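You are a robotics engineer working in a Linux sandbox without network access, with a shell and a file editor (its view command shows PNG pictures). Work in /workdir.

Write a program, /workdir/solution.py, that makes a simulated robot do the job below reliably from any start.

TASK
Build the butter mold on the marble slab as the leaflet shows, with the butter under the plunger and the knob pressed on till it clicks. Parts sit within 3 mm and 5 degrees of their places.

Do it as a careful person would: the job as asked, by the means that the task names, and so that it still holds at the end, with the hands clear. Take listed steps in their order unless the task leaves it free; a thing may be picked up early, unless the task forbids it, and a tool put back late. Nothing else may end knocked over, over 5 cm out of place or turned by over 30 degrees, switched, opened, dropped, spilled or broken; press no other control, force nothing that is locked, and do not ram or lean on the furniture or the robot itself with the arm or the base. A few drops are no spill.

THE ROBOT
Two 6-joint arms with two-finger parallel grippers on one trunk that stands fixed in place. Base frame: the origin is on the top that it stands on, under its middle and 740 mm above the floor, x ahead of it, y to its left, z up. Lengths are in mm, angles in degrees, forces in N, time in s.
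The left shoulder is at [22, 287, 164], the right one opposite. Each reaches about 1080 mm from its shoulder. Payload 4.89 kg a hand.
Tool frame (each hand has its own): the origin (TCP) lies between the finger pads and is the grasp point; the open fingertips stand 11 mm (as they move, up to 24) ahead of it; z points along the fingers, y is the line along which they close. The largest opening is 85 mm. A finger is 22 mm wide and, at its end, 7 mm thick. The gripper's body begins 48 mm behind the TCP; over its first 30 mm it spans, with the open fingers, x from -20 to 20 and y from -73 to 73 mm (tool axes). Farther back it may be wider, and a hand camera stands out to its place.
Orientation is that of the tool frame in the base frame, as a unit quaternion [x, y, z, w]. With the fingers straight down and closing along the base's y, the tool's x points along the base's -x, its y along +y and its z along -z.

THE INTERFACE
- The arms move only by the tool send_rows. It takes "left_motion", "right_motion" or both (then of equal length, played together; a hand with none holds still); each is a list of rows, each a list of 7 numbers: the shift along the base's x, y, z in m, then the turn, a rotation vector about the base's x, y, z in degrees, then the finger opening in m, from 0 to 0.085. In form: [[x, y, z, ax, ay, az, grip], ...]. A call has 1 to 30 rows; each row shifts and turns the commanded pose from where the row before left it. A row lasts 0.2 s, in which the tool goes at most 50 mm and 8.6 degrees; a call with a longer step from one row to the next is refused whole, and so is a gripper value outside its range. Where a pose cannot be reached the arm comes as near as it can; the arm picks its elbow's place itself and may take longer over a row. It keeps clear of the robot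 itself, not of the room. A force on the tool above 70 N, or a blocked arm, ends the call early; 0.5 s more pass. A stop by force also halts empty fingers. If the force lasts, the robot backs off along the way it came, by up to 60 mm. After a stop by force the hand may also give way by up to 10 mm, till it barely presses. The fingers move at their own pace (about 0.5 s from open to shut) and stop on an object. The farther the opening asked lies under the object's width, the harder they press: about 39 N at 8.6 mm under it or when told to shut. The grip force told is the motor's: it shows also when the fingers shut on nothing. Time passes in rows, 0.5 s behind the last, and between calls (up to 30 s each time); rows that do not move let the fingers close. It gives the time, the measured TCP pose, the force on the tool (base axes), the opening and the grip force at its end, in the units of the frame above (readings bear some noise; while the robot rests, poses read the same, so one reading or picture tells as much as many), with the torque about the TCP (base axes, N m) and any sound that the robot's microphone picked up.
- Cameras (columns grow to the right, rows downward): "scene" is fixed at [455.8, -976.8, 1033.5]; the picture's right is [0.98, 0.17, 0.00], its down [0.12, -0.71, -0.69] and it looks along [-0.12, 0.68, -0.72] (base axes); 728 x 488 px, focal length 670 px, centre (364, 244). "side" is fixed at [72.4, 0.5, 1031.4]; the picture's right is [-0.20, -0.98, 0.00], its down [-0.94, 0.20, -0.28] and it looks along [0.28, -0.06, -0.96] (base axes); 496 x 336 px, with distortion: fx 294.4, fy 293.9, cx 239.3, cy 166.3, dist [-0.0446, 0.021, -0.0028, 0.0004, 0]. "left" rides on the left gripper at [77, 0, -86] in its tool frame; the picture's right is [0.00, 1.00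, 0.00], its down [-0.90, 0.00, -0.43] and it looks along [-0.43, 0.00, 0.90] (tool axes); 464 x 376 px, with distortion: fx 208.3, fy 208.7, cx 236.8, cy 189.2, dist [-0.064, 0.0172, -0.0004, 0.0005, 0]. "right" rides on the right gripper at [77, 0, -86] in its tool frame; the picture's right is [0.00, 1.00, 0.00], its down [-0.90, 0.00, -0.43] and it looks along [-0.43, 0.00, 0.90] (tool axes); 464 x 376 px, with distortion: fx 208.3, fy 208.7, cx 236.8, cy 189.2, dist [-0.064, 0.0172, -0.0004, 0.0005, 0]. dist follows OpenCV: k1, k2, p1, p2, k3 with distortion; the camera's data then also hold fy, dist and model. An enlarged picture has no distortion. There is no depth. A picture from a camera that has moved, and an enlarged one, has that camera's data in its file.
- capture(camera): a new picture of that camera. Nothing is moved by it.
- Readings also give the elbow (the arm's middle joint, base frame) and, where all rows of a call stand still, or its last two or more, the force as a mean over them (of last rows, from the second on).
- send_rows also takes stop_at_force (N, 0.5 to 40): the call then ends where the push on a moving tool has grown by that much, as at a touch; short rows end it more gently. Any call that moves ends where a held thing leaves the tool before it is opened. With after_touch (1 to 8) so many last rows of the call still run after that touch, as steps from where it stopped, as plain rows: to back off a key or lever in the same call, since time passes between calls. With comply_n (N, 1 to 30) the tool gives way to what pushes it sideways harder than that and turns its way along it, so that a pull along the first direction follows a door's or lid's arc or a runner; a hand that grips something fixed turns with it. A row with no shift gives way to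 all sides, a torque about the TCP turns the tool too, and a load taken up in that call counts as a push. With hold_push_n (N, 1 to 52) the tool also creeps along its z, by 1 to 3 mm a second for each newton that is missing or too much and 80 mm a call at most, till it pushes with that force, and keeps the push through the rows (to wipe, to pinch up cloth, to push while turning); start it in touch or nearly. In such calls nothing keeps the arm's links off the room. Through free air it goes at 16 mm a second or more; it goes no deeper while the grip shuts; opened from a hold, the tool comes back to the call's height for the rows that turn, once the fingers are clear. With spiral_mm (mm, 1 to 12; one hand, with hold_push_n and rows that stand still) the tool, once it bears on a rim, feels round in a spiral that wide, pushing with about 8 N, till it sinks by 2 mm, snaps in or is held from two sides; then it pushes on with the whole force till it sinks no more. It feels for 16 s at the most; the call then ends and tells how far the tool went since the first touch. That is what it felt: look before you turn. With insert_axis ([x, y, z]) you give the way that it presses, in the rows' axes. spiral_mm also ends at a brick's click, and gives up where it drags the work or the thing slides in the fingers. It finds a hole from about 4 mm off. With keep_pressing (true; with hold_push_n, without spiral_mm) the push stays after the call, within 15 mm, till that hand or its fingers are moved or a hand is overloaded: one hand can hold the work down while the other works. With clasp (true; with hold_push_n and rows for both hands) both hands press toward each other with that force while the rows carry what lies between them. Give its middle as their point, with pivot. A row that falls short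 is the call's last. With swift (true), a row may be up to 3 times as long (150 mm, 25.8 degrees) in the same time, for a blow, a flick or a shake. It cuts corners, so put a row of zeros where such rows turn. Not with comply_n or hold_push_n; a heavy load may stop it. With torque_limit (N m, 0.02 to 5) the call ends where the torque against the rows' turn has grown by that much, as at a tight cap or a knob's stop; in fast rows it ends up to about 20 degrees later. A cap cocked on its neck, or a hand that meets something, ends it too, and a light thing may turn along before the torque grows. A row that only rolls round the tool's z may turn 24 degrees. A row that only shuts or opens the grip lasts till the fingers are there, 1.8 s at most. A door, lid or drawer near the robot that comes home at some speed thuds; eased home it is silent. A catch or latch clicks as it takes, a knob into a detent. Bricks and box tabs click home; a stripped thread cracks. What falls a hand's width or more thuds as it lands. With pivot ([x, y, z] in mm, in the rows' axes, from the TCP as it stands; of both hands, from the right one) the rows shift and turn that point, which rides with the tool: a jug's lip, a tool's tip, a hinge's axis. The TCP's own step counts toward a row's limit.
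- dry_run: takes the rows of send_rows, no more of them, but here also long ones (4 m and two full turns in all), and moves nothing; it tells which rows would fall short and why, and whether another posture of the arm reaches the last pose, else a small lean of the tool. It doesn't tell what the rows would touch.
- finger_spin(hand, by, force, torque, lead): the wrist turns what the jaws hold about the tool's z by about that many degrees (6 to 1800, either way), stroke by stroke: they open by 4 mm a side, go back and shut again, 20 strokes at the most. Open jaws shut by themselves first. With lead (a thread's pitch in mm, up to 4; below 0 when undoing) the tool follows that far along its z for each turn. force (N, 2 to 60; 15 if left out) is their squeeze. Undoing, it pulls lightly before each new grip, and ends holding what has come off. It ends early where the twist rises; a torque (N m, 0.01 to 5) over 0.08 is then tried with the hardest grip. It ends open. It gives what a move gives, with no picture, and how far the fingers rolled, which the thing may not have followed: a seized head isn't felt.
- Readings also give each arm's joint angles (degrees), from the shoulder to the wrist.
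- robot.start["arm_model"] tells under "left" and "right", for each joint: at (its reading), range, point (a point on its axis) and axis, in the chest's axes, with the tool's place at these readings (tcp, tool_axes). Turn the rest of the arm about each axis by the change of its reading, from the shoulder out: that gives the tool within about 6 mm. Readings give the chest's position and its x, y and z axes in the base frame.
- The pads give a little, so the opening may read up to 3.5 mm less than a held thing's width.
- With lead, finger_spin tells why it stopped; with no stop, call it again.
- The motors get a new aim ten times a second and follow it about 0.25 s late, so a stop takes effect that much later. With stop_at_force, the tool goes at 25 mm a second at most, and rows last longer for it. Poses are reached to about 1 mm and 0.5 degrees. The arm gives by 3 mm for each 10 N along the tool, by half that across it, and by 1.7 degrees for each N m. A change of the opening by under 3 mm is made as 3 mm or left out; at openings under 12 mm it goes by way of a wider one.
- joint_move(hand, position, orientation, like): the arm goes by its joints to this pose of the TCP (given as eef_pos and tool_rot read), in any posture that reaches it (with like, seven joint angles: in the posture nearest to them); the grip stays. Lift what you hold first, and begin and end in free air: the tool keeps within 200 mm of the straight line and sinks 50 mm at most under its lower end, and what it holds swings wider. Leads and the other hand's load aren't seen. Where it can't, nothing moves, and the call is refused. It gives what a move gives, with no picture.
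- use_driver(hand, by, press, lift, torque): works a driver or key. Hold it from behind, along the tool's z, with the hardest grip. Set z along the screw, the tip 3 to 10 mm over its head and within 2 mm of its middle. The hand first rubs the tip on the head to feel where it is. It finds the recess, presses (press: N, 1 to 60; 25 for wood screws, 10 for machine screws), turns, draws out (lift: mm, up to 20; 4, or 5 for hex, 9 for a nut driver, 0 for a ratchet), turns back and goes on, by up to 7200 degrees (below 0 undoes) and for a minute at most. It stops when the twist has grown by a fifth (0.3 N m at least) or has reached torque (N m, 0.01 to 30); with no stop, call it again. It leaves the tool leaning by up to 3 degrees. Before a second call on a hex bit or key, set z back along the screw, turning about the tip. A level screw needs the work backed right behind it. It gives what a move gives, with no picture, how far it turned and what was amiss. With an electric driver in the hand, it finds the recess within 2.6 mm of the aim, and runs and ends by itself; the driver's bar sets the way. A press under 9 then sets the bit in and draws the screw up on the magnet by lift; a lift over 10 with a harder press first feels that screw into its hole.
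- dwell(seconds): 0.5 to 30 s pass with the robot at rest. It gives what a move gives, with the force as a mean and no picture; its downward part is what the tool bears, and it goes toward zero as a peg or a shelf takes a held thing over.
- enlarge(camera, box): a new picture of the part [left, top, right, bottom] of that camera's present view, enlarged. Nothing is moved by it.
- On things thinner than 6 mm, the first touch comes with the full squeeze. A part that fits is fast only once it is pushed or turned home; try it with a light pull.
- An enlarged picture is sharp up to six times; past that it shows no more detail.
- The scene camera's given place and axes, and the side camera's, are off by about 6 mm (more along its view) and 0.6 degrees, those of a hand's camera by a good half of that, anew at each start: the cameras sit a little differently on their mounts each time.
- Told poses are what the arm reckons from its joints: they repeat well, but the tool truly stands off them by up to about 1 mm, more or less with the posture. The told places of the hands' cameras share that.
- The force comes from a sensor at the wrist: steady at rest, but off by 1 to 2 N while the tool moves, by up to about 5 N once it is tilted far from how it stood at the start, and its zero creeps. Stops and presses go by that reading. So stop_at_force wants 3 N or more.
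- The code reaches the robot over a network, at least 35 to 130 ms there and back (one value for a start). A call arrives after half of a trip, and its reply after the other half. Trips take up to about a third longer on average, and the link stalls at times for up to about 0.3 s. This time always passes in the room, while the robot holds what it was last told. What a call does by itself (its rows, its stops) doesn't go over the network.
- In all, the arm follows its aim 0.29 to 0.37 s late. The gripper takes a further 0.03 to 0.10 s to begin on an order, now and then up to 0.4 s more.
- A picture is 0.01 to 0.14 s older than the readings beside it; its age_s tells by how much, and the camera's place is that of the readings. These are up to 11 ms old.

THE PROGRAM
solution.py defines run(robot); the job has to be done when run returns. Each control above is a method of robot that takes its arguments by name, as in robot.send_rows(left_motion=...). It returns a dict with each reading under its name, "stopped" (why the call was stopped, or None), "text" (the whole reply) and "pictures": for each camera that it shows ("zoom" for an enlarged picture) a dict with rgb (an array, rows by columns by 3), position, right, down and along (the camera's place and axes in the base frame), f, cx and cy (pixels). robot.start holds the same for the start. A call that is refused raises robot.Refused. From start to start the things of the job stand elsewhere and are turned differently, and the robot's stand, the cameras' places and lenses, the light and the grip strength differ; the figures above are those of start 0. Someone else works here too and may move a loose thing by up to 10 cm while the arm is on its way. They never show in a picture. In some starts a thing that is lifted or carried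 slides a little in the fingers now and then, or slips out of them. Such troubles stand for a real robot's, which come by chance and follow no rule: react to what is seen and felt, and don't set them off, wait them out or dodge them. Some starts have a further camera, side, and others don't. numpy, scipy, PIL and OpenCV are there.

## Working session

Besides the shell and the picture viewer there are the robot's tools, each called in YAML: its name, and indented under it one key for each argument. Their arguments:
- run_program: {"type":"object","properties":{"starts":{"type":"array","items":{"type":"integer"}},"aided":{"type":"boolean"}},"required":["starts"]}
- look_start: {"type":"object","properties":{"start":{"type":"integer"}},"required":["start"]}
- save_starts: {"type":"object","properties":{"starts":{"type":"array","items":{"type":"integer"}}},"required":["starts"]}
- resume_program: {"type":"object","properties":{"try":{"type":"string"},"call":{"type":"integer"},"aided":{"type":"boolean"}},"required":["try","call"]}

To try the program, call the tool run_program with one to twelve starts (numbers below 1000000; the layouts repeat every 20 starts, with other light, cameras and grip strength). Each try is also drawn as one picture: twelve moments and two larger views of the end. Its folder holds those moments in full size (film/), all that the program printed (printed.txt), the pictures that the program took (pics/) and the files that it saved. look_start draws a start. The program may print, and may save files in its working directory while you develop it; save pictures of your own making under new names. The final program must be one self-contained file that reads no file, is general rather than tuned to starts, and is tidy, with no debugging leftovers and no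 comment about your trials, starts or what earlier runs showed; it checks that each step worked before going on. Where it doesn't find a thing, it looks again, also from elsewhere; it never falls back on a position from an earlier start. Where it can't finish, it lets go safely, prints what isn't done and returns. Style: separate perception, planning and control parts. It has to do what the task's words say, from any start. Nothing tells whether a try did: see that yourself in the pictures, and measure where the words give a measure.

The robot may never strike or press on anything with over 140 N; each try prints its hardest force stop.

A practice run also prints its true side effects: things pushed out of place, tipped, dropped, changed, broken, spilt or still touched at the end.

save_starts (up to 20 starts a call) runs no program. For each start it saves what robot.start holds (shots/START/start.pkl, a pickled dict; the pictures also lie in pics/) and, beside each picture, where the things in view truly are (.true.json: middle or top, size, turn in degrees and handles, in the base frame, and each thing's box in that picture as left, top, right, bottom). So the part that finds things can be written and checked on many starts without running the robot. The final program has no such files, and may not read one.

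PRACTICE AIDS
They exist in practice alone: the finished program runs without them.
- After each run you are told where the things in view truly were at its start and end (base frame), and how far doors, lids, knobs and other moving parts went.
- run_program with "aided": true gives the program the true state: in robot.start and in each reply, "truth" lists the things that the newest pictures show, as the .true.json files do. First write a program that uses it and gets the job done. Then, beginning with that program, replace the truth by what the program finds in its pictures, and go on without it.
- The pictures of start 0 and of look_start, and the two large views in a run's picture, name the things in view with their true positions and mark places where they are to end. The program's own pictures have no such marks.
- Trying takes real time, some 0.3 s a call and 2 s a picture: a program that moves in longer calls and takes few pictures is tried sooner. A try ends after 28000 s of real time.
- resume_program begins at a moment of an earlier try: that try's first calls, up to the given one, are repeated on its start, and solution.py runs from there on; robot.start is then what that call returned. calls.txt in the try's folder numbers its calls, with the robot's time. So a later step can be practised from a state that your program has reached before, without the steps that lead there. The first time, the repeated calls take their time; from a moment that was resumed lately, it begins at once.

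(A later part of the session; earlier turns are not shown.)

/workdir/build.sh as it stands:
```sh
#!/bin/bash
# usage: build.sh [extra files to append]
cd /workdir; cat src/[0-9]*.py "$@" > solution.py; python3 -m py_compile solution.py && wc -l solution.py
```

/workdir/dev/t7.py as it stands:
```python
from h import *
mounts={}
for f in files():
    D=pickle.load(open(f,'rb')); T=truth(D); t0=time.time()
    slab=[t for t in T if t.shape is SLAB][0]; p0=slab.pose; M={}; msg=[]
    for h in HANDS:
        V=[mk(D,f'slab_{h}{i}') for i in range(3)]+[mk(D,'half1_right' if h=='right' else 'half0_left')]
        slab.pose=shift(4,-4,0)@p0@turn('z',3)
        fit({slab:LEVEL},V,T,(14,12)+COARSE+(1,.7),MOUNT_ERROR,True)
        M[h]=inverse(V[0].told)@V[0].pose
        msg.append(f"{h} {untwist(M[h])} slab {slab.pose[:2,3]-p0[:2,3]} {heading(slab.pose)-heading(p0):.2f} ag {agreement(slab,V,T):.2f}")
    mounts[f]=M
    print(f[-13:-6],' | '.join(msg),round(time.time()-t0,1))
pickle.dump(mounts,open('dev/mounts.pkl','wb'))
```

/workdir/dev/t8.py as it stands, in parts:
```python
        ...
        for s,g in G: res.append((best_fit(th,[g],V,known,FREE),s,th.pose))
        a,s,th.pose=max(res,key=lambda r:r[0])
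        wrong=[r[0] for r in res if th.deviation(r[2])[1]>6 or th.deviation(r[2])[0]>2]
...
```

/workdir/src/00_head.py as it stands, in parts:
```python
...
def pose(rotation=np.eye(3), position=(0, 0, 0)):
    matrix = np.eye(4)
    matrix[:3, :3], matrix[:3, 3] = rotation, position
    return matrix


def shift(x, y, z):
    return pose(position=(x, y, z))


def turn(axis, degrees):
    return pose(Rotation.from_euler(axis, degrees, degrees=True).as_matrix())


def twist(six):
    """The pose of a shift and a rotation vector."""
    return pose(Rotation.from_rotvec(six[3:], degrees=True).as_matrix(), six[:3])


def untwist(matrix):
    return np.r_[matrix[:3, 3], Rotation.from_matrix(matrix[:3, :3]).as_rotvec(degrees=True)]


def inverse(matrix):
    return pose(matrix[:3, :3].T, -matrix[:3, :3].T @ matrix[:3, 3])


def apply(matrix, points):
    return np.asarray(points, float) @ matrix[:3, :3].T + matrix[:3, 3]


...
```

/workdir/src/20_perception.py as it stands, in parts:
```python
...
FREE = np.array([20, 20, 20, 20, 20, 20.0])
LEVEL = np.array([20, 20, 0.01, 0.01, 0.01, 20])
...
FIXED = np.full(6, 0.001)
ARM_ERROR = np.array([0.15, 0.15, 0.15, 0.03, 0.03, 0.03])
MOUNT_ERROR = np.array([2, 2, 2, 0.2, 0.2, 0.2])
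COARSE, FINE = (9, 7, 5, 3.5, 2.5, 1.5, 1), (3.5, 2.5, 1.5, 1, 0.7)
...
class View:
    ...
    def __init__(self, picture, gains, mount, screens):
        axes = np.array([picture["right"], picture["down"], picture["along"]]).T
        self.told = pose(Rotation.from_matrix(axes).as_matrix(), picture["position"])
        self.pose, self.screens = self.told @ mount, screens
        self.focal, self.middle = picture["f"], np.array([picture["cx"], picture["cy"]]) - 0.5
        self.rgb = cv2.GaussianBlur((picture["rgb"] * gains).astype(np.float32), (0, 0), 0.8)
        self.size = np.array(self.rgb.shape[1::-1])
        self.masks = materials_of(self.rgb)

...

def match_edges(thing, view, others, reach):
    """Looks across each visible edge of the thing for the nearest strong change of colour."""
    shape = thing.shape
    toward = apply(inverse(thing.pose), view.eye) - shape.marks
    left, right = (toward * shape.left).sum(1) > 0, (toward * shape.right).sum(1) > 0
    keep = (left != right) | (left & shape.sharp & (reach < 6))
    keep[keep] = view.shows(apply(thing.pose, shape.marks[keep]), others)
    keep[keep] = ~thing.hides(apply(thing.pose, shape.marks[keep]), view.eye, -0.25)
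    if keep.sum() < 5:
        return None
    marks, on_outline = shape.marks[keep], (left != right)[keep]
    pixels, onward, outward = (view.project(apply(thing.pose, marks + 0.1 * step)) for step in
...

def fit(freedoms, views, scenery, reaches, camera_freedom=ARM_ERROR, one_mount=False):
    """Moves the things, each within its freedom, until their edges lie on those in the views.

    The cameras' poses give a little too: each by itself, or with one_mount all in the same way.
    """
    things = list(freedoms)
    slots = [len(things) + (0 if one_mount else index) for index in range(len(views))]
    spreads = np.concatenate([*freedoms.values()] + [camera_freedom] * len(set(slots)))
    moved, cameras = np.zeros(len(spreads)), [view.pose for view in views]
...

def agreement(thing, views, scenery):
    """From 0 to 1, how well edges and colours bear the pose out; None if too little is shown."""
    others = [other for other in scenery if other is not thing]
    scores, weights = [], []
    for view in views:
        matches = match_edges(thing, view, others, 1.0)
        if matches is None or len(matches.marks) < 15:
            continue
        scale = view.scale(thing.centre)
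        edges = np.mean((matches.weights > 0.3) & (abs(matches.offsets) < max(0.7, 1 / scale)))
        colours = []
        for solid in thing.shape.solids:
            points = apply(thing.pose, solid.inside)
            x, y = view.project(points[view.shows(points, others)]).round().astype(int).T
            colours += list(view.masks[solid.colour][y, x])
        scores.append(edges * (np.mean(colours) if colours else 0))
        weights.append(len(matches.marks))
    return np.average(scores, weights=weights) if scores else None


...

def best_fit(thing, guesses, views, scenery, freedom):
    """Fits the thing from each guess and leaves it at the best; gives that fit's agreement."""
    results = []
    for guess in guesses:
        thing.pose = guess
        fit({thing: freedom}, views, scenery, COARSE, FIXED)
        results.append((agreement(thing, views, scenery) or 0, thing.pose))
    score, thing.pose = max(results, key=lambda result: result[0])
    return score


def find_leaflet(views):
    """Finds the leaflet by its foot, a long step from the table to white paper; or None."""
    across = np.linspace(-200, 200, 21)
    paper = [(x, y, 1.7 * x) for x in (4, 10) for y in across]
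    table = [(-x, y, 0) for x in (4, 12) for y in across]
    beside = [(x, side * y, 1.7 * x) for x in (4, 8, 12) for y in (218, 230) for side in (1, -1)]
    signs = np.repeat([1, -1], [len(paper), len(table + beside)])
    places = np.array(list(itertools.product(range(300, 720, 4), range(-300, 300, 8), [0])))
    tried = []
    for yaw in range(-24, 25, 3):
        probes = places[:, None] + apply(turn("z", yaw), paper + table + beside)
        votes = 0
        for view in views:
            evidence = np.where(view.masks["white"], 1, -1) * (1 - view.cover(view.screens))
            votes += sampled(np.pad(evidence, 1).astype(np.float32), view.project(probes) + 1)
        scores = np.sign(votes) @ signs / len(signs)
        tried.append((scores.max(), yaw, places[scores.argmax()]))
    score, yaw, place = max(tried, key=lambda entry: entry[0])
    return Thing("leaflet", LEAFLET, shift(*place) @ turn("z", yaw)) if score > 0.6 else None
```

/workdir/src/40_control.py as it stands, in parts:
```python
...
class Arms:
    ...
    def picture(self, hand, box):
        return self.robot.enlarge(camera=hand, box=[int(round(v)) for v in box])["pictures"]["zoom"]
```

View /tmp/m.png

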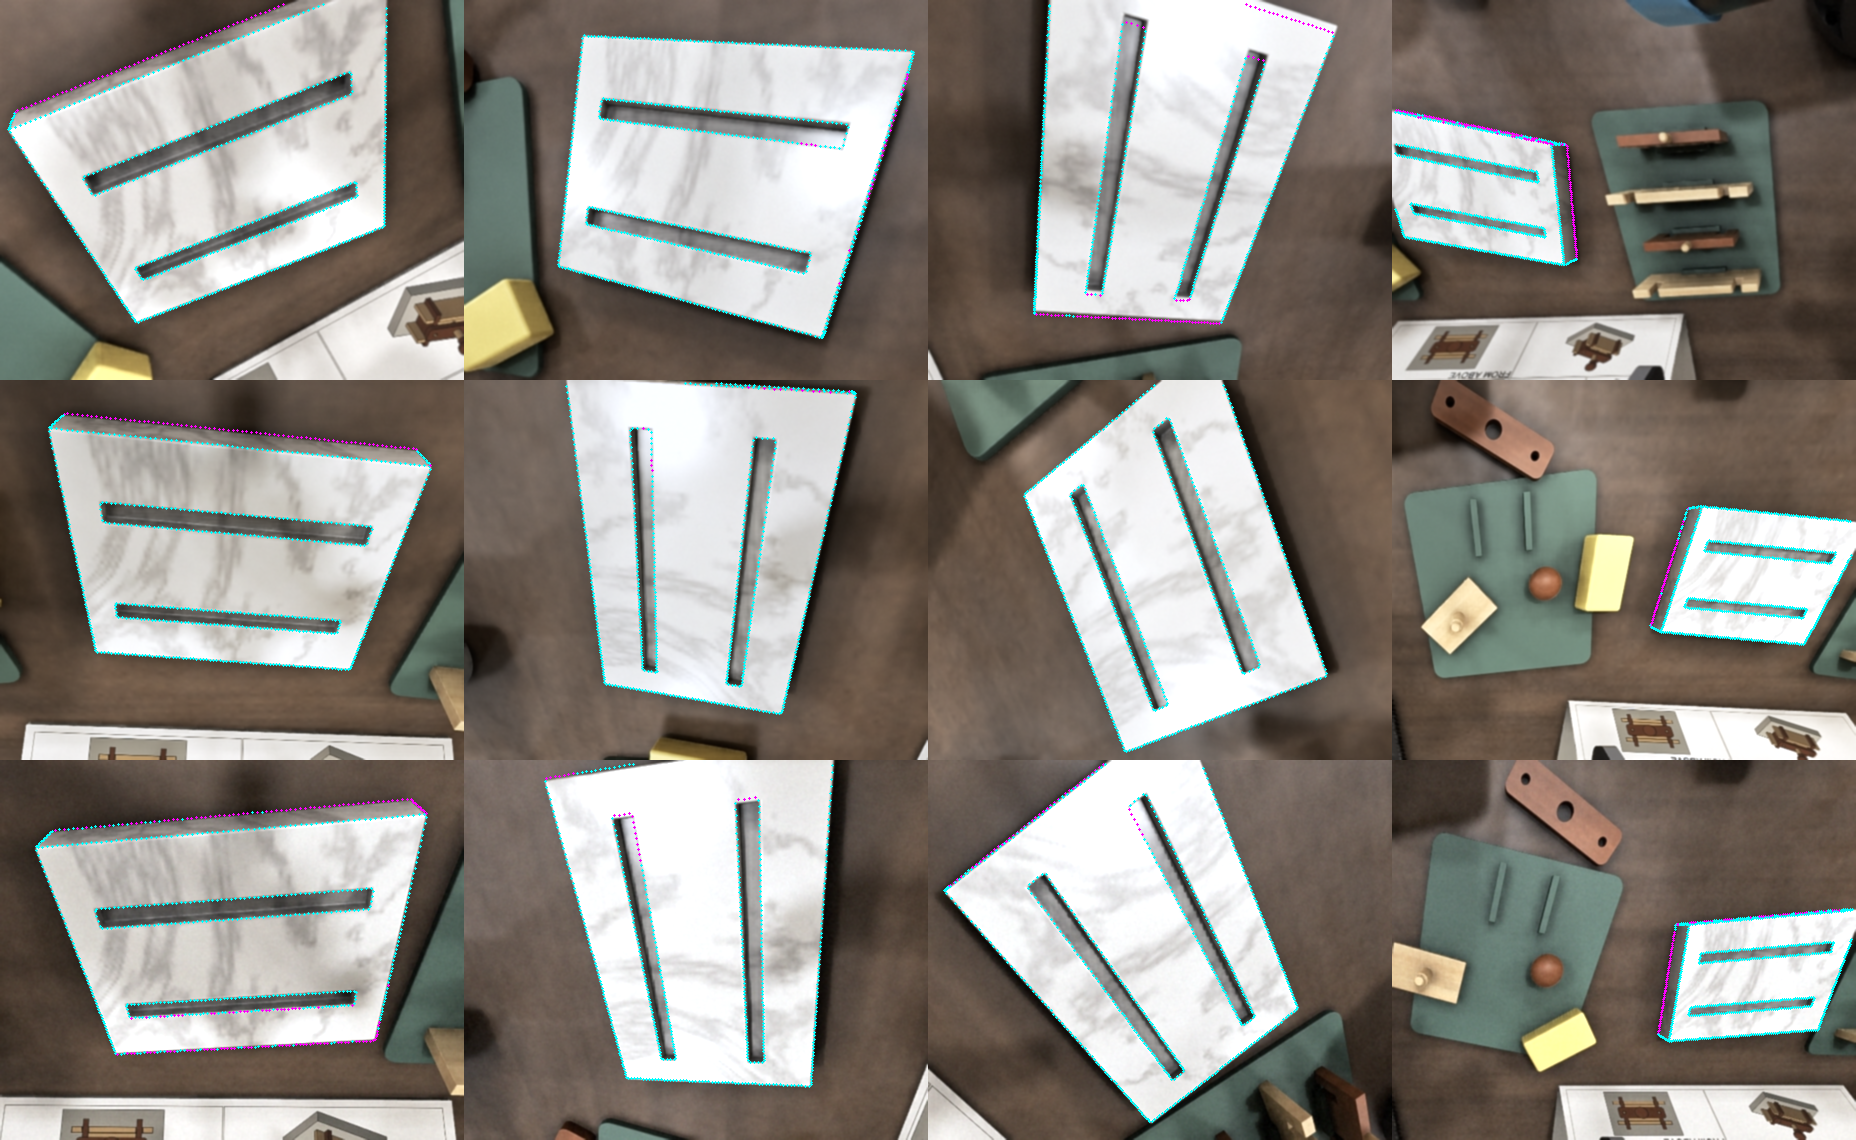

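```bash
cd /workdir && python3 - <<'E'
s=open('/workdir/src/20_perception.py').read()
a=s.index('def fit('); b=s.index('def agreement')
s=s[:a]+'''def fit(freedoms, views, scenery, reaches, mount_freedom=FIXED):
    """Moves the things, each within its freedom, until their edges lie on those in the views.

    Each view's camera gives a little too. Gives the change of the mount that all views share.
    """
    things = list(freedoms)
    spreads = np.array([*freedoms.values(), *[ARM_ERROR] * len(views), mount_freedom], float)
    moved, columns = np.zeros(spreads.shape), np.arange(spreads.size).reshape(-1, 6)
    for view in views:
        view.pose = view.mounted
    for reach in reaches:
        found = [(index, slot, view, match_edges(thing, view, scenery, reach))
                 for index, thing in enumerate(things)
                 for slot, view in enumerate(views, len(things))]
        for _ in range(3):
            normal, gradient = np.diag(spreads.ravel() ** -2), (moved / spreads ** 2).ravel()
            for index, slot, view, matches in found:
                if matches is not None:
                    errors, weights, by_thing, by_camera = misfit(things[index], view, matches, reach)
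                    slopes = np.c_[by_thing, by_camera, by_camera]
                    used = columns[[index, slot, -1]].ravel()
                    normal[np.ix_(used, used)] += (slopes.T * weights) @ slopes
                    gradient[used] += slopes.T @ (weights * errors)
            step = -np.linalg.solve(normal, gradient).reshape(-1, 6)
            moved += step
            for thing, six in zip(things, step):
                thing.pose = shift(*thing.centre) @ twist(six) @ shift(*-thing.centre) @ thing.pose
            for view, six in zip(views, moved[len(things):]):
                view.pose = view.mounted @ twist(moved[-1] + six)
    return twist(moved[-1])


def misfit(thing, view, matches, reach):
    """Each mark's distance from its plane, its weight, and how thing and camera change it."""
    scale, points = view.scale(thing.centre), apply(thing.pose, matches.marks)
    local, planes = apply(inverse(view.pose), points), matches.planes @ view.pose[:3, :3].T
    errors = (local * matches.planes).sum(1)
    leeway = max(reach / 4, 0.5 / scale)
    return (errors, matches.weights / (1 + (errors / leeway) ** 2) * min(scale / 2, 1) ** 2,
            np.c_[planes, np.radians(np.cross(points - thing.centre, planes))],
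            -np.c_[matches.planes, np.radians(np.cross(local, matches.planes))])


'''+s[b:]
s=s.replace('''        self.told = pose(Rotation.from_matrix(axes).as_matrix(), picture["position"])
        self.pose, self.screens = self.told @ mount, screens
''','''        self.mounted = pose(Rotation.from_matrix(axes).as_matrix(), picture["position"]) @ mount
        self.pose, self.screens = self.mounted, screens
''')
s=s.replace('''def match_edges(thing, view, others, reach):''','''def match_edges(thing, view, scenery, reach):''')
s=s.replace('''    shape = thing.shape
    toward =''','''    shape, others = thing.shape, [other for other in scenery if other is not thing]
    toward =''')
s=s.replace('''ARM_ERROR = np.array([0.15, 0.15, 0.15, 0.03, 0.03, 0.03])
MOUNT_ERROR = np.array([2, 2, 2, 0.2, 0.2, 0.2])''','''ARM_ERROR = np.array([0.5, 0.5, 0.5, 0.1, 0.1, 0.1])
MOUNT_ERROR = np.array([3, 3, 6, 0.3, 0.3, 0.3])''')
a=s.index('def best_fit'); b=s.index('def find_leaflet')
s=s[:a]+'''def best_fit(thing, guesses, views, scenery, freedom=FREE):
    """Fits the thing from each guess and leaves it at the best; gives that fit's agreement."""
    def attempt(guess, reaches):
        thing.pose = guess
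        fit({thing: freedom}, views, scenery, reaches)
        return agreement(thing, views, scenery) or 0, thing.pose

    results = [attempt(guess, COARSE) for guess in guesses]
    score, best = max(results, key=lambda result: result[0])
    if 0.25 < score < 0.75 and freedom is FREE:
        middle = shift(*thing.shape.centre)
        results += [attempt(best @ middle @ turn(axis, lean) @ inverse(middle), COARSE[1:])
                    for axis in "xy" for lean in (-7, 7)]
    return attempt(max(results, key=lambda result: result[0])[1], FINE)[0]


'''+s[b:]
open('/workdir/src/20_perception.py','w').write(s)
t=open('dev/t7.py').read()
t=t.replace("fit({slab:LEVEL},V,T,(14,12)+COARSE+(1,.7),MOUNT_ERROR,True)\n        M[h]=inverse(V[0].told)@V[0].pose","M[h]=fit({slab:LEVEL},V,T,(14,12)+COARSE+(1,.7),MOUNT_ERROR)")
t=t.replace('{untwist(M[h])} ','')
open('dev/t7.py','w').write(t)
t=open('dev/t8.py').read()
t=t.replace("a,s,th.pose=max(res,key=lambda r:r[0])","a,s,th.pose=max(res,key=lambda r:r[0]); fit({th:FREE},V,known,FINE)")
open('dev/t8.py','w').write(t)
E
./build.sh; export OMP_NUM_THREADS=1; python3 dev/t7.py; python3 dev/t8.py
```

```text
1153 solution.py
start20 right slab [0.11 0.3 ] -0.41 ag 0.92 | left slab [-0.41  0.43] -0.17 ag 0.86 1.0
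start21 right slab [-0.68 -0.41] 0.48 ag 0.86 | left slab [-0.23  0.39] 0.56 ag 0.89 1.0
start22 right slab [0.44 0.12] 0.42 ag 0.88 | left slab [0.35 0.17] 0.67 ag 0.91 1.1
start23 right slab [-0.24  0.26] 0.36 ag 0.86 | left slab [ 0.09 -0.28] 0.39 ag 0.87 1.0
start24 right slab [-1.13  0.66] 0.09 ag 0.86 | left slab [-0.6   0.31] -0.18 ag 0.89 1.0
start25 right slab [0.17 0.35] 0.14 ag 0.89 | left slab [0.54 0.19] 0.08 ag 0.91 1.0
start26 right slab [0.93 1.63] -0.31 ag 0.86 | left slab [1.03 0.28] -0.03 ag 0.87 1.1
start28 right slab [-1.33 -0.51] -0.09 ag 0.89 | left slab [-0.07 -0.13] -0.39 ag 0.92 1.0
start29 right slab [0.53 0.46] -0.16 ag 0.83 | left slab [ 0.36 -0.11] -0.01 ag 0.87 1.0
start30 right slab [0.96 0.2 ] 0.11 ag 0.88 | left slab [-0.28 -0.69] -0.19 ag 0.89 1.1
start31 right slab [-0.19 -0.4 ] 0.21 ag 0.89 | left slab [-0.56 -0.55] 0.35 ag 0.88 1.0
start33 right slab [0.03 0.48] -0.43 ag 0.83 | left slab [-0.19  0.26] -0.33 ag 0.87 1.1
start35 right slab [-0.92 -0.37] 0.11 ag 0.88 | left slab [-0.89 -0.43] 0.19 ag 0.86 1.1
start36 right slab [-0.65 -1.05] 0.23 ag 0.86 | left slab [-0.67  0.01] 0.15 ag 0.88 1.0
start37 right slab [ 0.29 -1.  ] -0.01 ag 0.84 | left slab [-0.13 -0.32] -0.06 ag 0.84 1.0
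start39 right slab [-0.76  0.36] -0.16 ag 0.83 | left slab [ 0.46 -0.05] -0.29 ag 0.86 1.1
start20 cold 1.00/0.44 #0 1.0mm t0/0 | plung 0.96/0.54 #0 0.8mm t15/15 | yoke 0.95/0.42 #0 1.5mm t9/9 | knob 0.96/0.63 #0 0.6mm t1/0 | long 0.95/0.27 #0 0.4mm t0/0 | short 0.82/0.14 #0 0.5mm t0/0 8.3
start21 cold 1.00/0.51 #0 1.3mm t0/0 | plung 0.95/0.94 #1 56.0mm t171/9** | yoke 0.78/0.35 #0 1.4mm t0/0 | knob 0.98/0.68 #0 0.9mm t0/0 | long 0.94/0.40 #0 0.4mm t0/0 | short 0.81/0.09 #0 1.3mm t0/0 8.9
start22 cold 1.00/0.42 #0 1.2mm t0/0 | plung 0.97/0.23 #0 1.1mm t9/9 | yoke 0.97/0.37 #0 0.6mm t0/0 | knob 0.99/0.70 #0 0.6mm t0/0 | long 0.96/0.44 #0 0.5mm t0/0 | short 0.85/0.17 #0 0.7mm t0/0 7.4
start23 cold 1.00/0.82 #0 1.3mm t0/0 | plung 0.98/0.37 #0 0.7mm t0/0 | yoke 0.85/0.33 #0 0.7mm t18/18 | knob 0.96/0.64 #0 1.0mm t0/0 | long 0.93/0.35 #0 0.6mm t0/0 | short 0.82/0.24 #0 1.0mm t0/0 7.9
start24 cold 1.00/0.74 #0 1.1mm t0/0 | plung 0.95/0.48 #0 1.2mm t0/0 | yoke 0.95/0.29 #0 0.8mm t14/14 | knob 0.82/0.49 #0 0.9mm t72/74 | long 0.92/0.27 #0 1.0mm t0/0 | short 0.87/0.15 #0 1.2mm t0/0 8.1
start25 cold 1.00/0.79 #0 0.7mm t0/0 | plung 0.97/0.48 #0 0.7mm t0/0 | yoke 0.93/0.30 #0 0.6mm t0/0 | knob 0.99/0.69 #0 0.5mm t0/0 | long 0.92/0.21 #0 1.0mm t0/0 | short 0.82/0.15 #0 1.7mm t0/0 7.9
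start26 cold 1.00/0.76 #0 1.9mm t1/0 | plung 0.96/0.70 #0 2.3mm t0/0 | yoke 0.86/0.32 #0 2.1mm t0/0 | knob 0.98/0.67 #0 2.4mm t0/0 | long 0.92/0.25 #0 1.3mm t0/0 | short 0.83/0.16 #0 1.1mm t0/0 7.1
start28 cold 0.99/0.62 #0 1.7mm t14/14 | plung 0.97/0.40 #0 2.2mm t0/0 | yoke 0.91/0.29 #0 1.7mm t5/5 | knob 0.99/0.70 #0 1.4mm t0/0 | long 0.96/0.29 #0 0.4mm t0/0 | short 0.88/0.24 #0 0.7mm t0/0 7.9
start29 cold 1.00/0.70 #0 1.3mm t0/0 | plung 0.94/0.64 #0 0.5mm t0/0 | yoke 0.92/0.50 #0 0.8mm t0/0 | knob 0.94/0.69 #0 0.9mm t0/0 | long 0.91/0.27 #0 1.2mm t0/0 | short 0.80/0.14 #0 1.5mm t0/0 7.5
start30 cold 1.00/0.73 #0 2.4mm t0/0 | plung 0.96/0.42 #0 1.7mm t0/0 | yoke 0.73/0.45 #0 1.7mm t8/8 | knob 0.91/0.61 #0 2.2mm t1/0 | long 0.95/0.41 #0 0.5mm t0/0 | short 0.84/0.16 #0 0.5mm t0/0 8.9
start31 cold 1.00/0.38 #0 0.9mm t0/0 | plung 0.97/0.31 #3 0.5mm t8/8 | yoke 0.95/0.34 #0 0.6mm t0/0 | knob 0.89/0.59 #0 0.5mm t0/0 | long 0.90/0.24 #0 1.3mm t0/0 | short 0.78/0.17 #0 1.6mm t0/0 7.3
start33 cold 0.99/0.69 #0 1.0mm t0/0 | plung 0.95/0.35 #0 0.6mm t8/8 | yoke 0.94/0.58 #0 0.6mm t4/4 | knob 0.97/0.65 #0 0.3mm t0/0 | long 0.93/0.28 #0 1.1mm t0/0 | short 0.78/0.12 #0 1.4mm t0/0 7.6
start35 cold 1.00/0.76 #0 1.0mm t0/0 | plung 0.98/0.95 #0 0.9mm t0/0 | yoke 0.98/0.22 #0 0.8mm t25/25 | knob 1.00/0.73 #0 0.7mm t0/0 | long 0.94/0.23 #0 1.5mm t0/0 | short 0.81/0.11 #0 1.8mm t0/0 7.7
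start36 cold 1.00/0.70 #0 1.2mm t0/0 | plung 0.95/0.56 #2 1.4mm t0/0 | yoke 0.93/0.24 #0 0.9mm t16/16 | knob 0.95/0.61 #0 0.6mm t0/0 | long 0.93/0.30 #0 1.1mm t0/0 | short 0.80/0.16 #0 0.9mm t0/0 8.1
start37 cold 1.00/0.79 #0 1.0mm t0/0 | plung 0.97/0.52 #0 1.5mm t0/0 | yoke 0.96/0.29 #0 0.9mm t19/19 | knob 0.92/0.79 #0 1.0mm t180/180 | long 0.96/0.26 #0 1.0mm t0/0 | short 0.87/0.23 #0 1.0mm t0/0 7.6
start39 cold 1.00/0.72 #0 1.7mm t0/0 | plung 0.95/0.28 #3 1.5mm t0/0 | yoke 0.82/0.20 #0 1.1mm t12/12 | knob 0.88/0.61 #0 1.2mm t1/0 | long 0.91/0.19 #0 0.4mm t0/0 | short 0.80/0.08 #0 1.0mm t0/0 7.0
```

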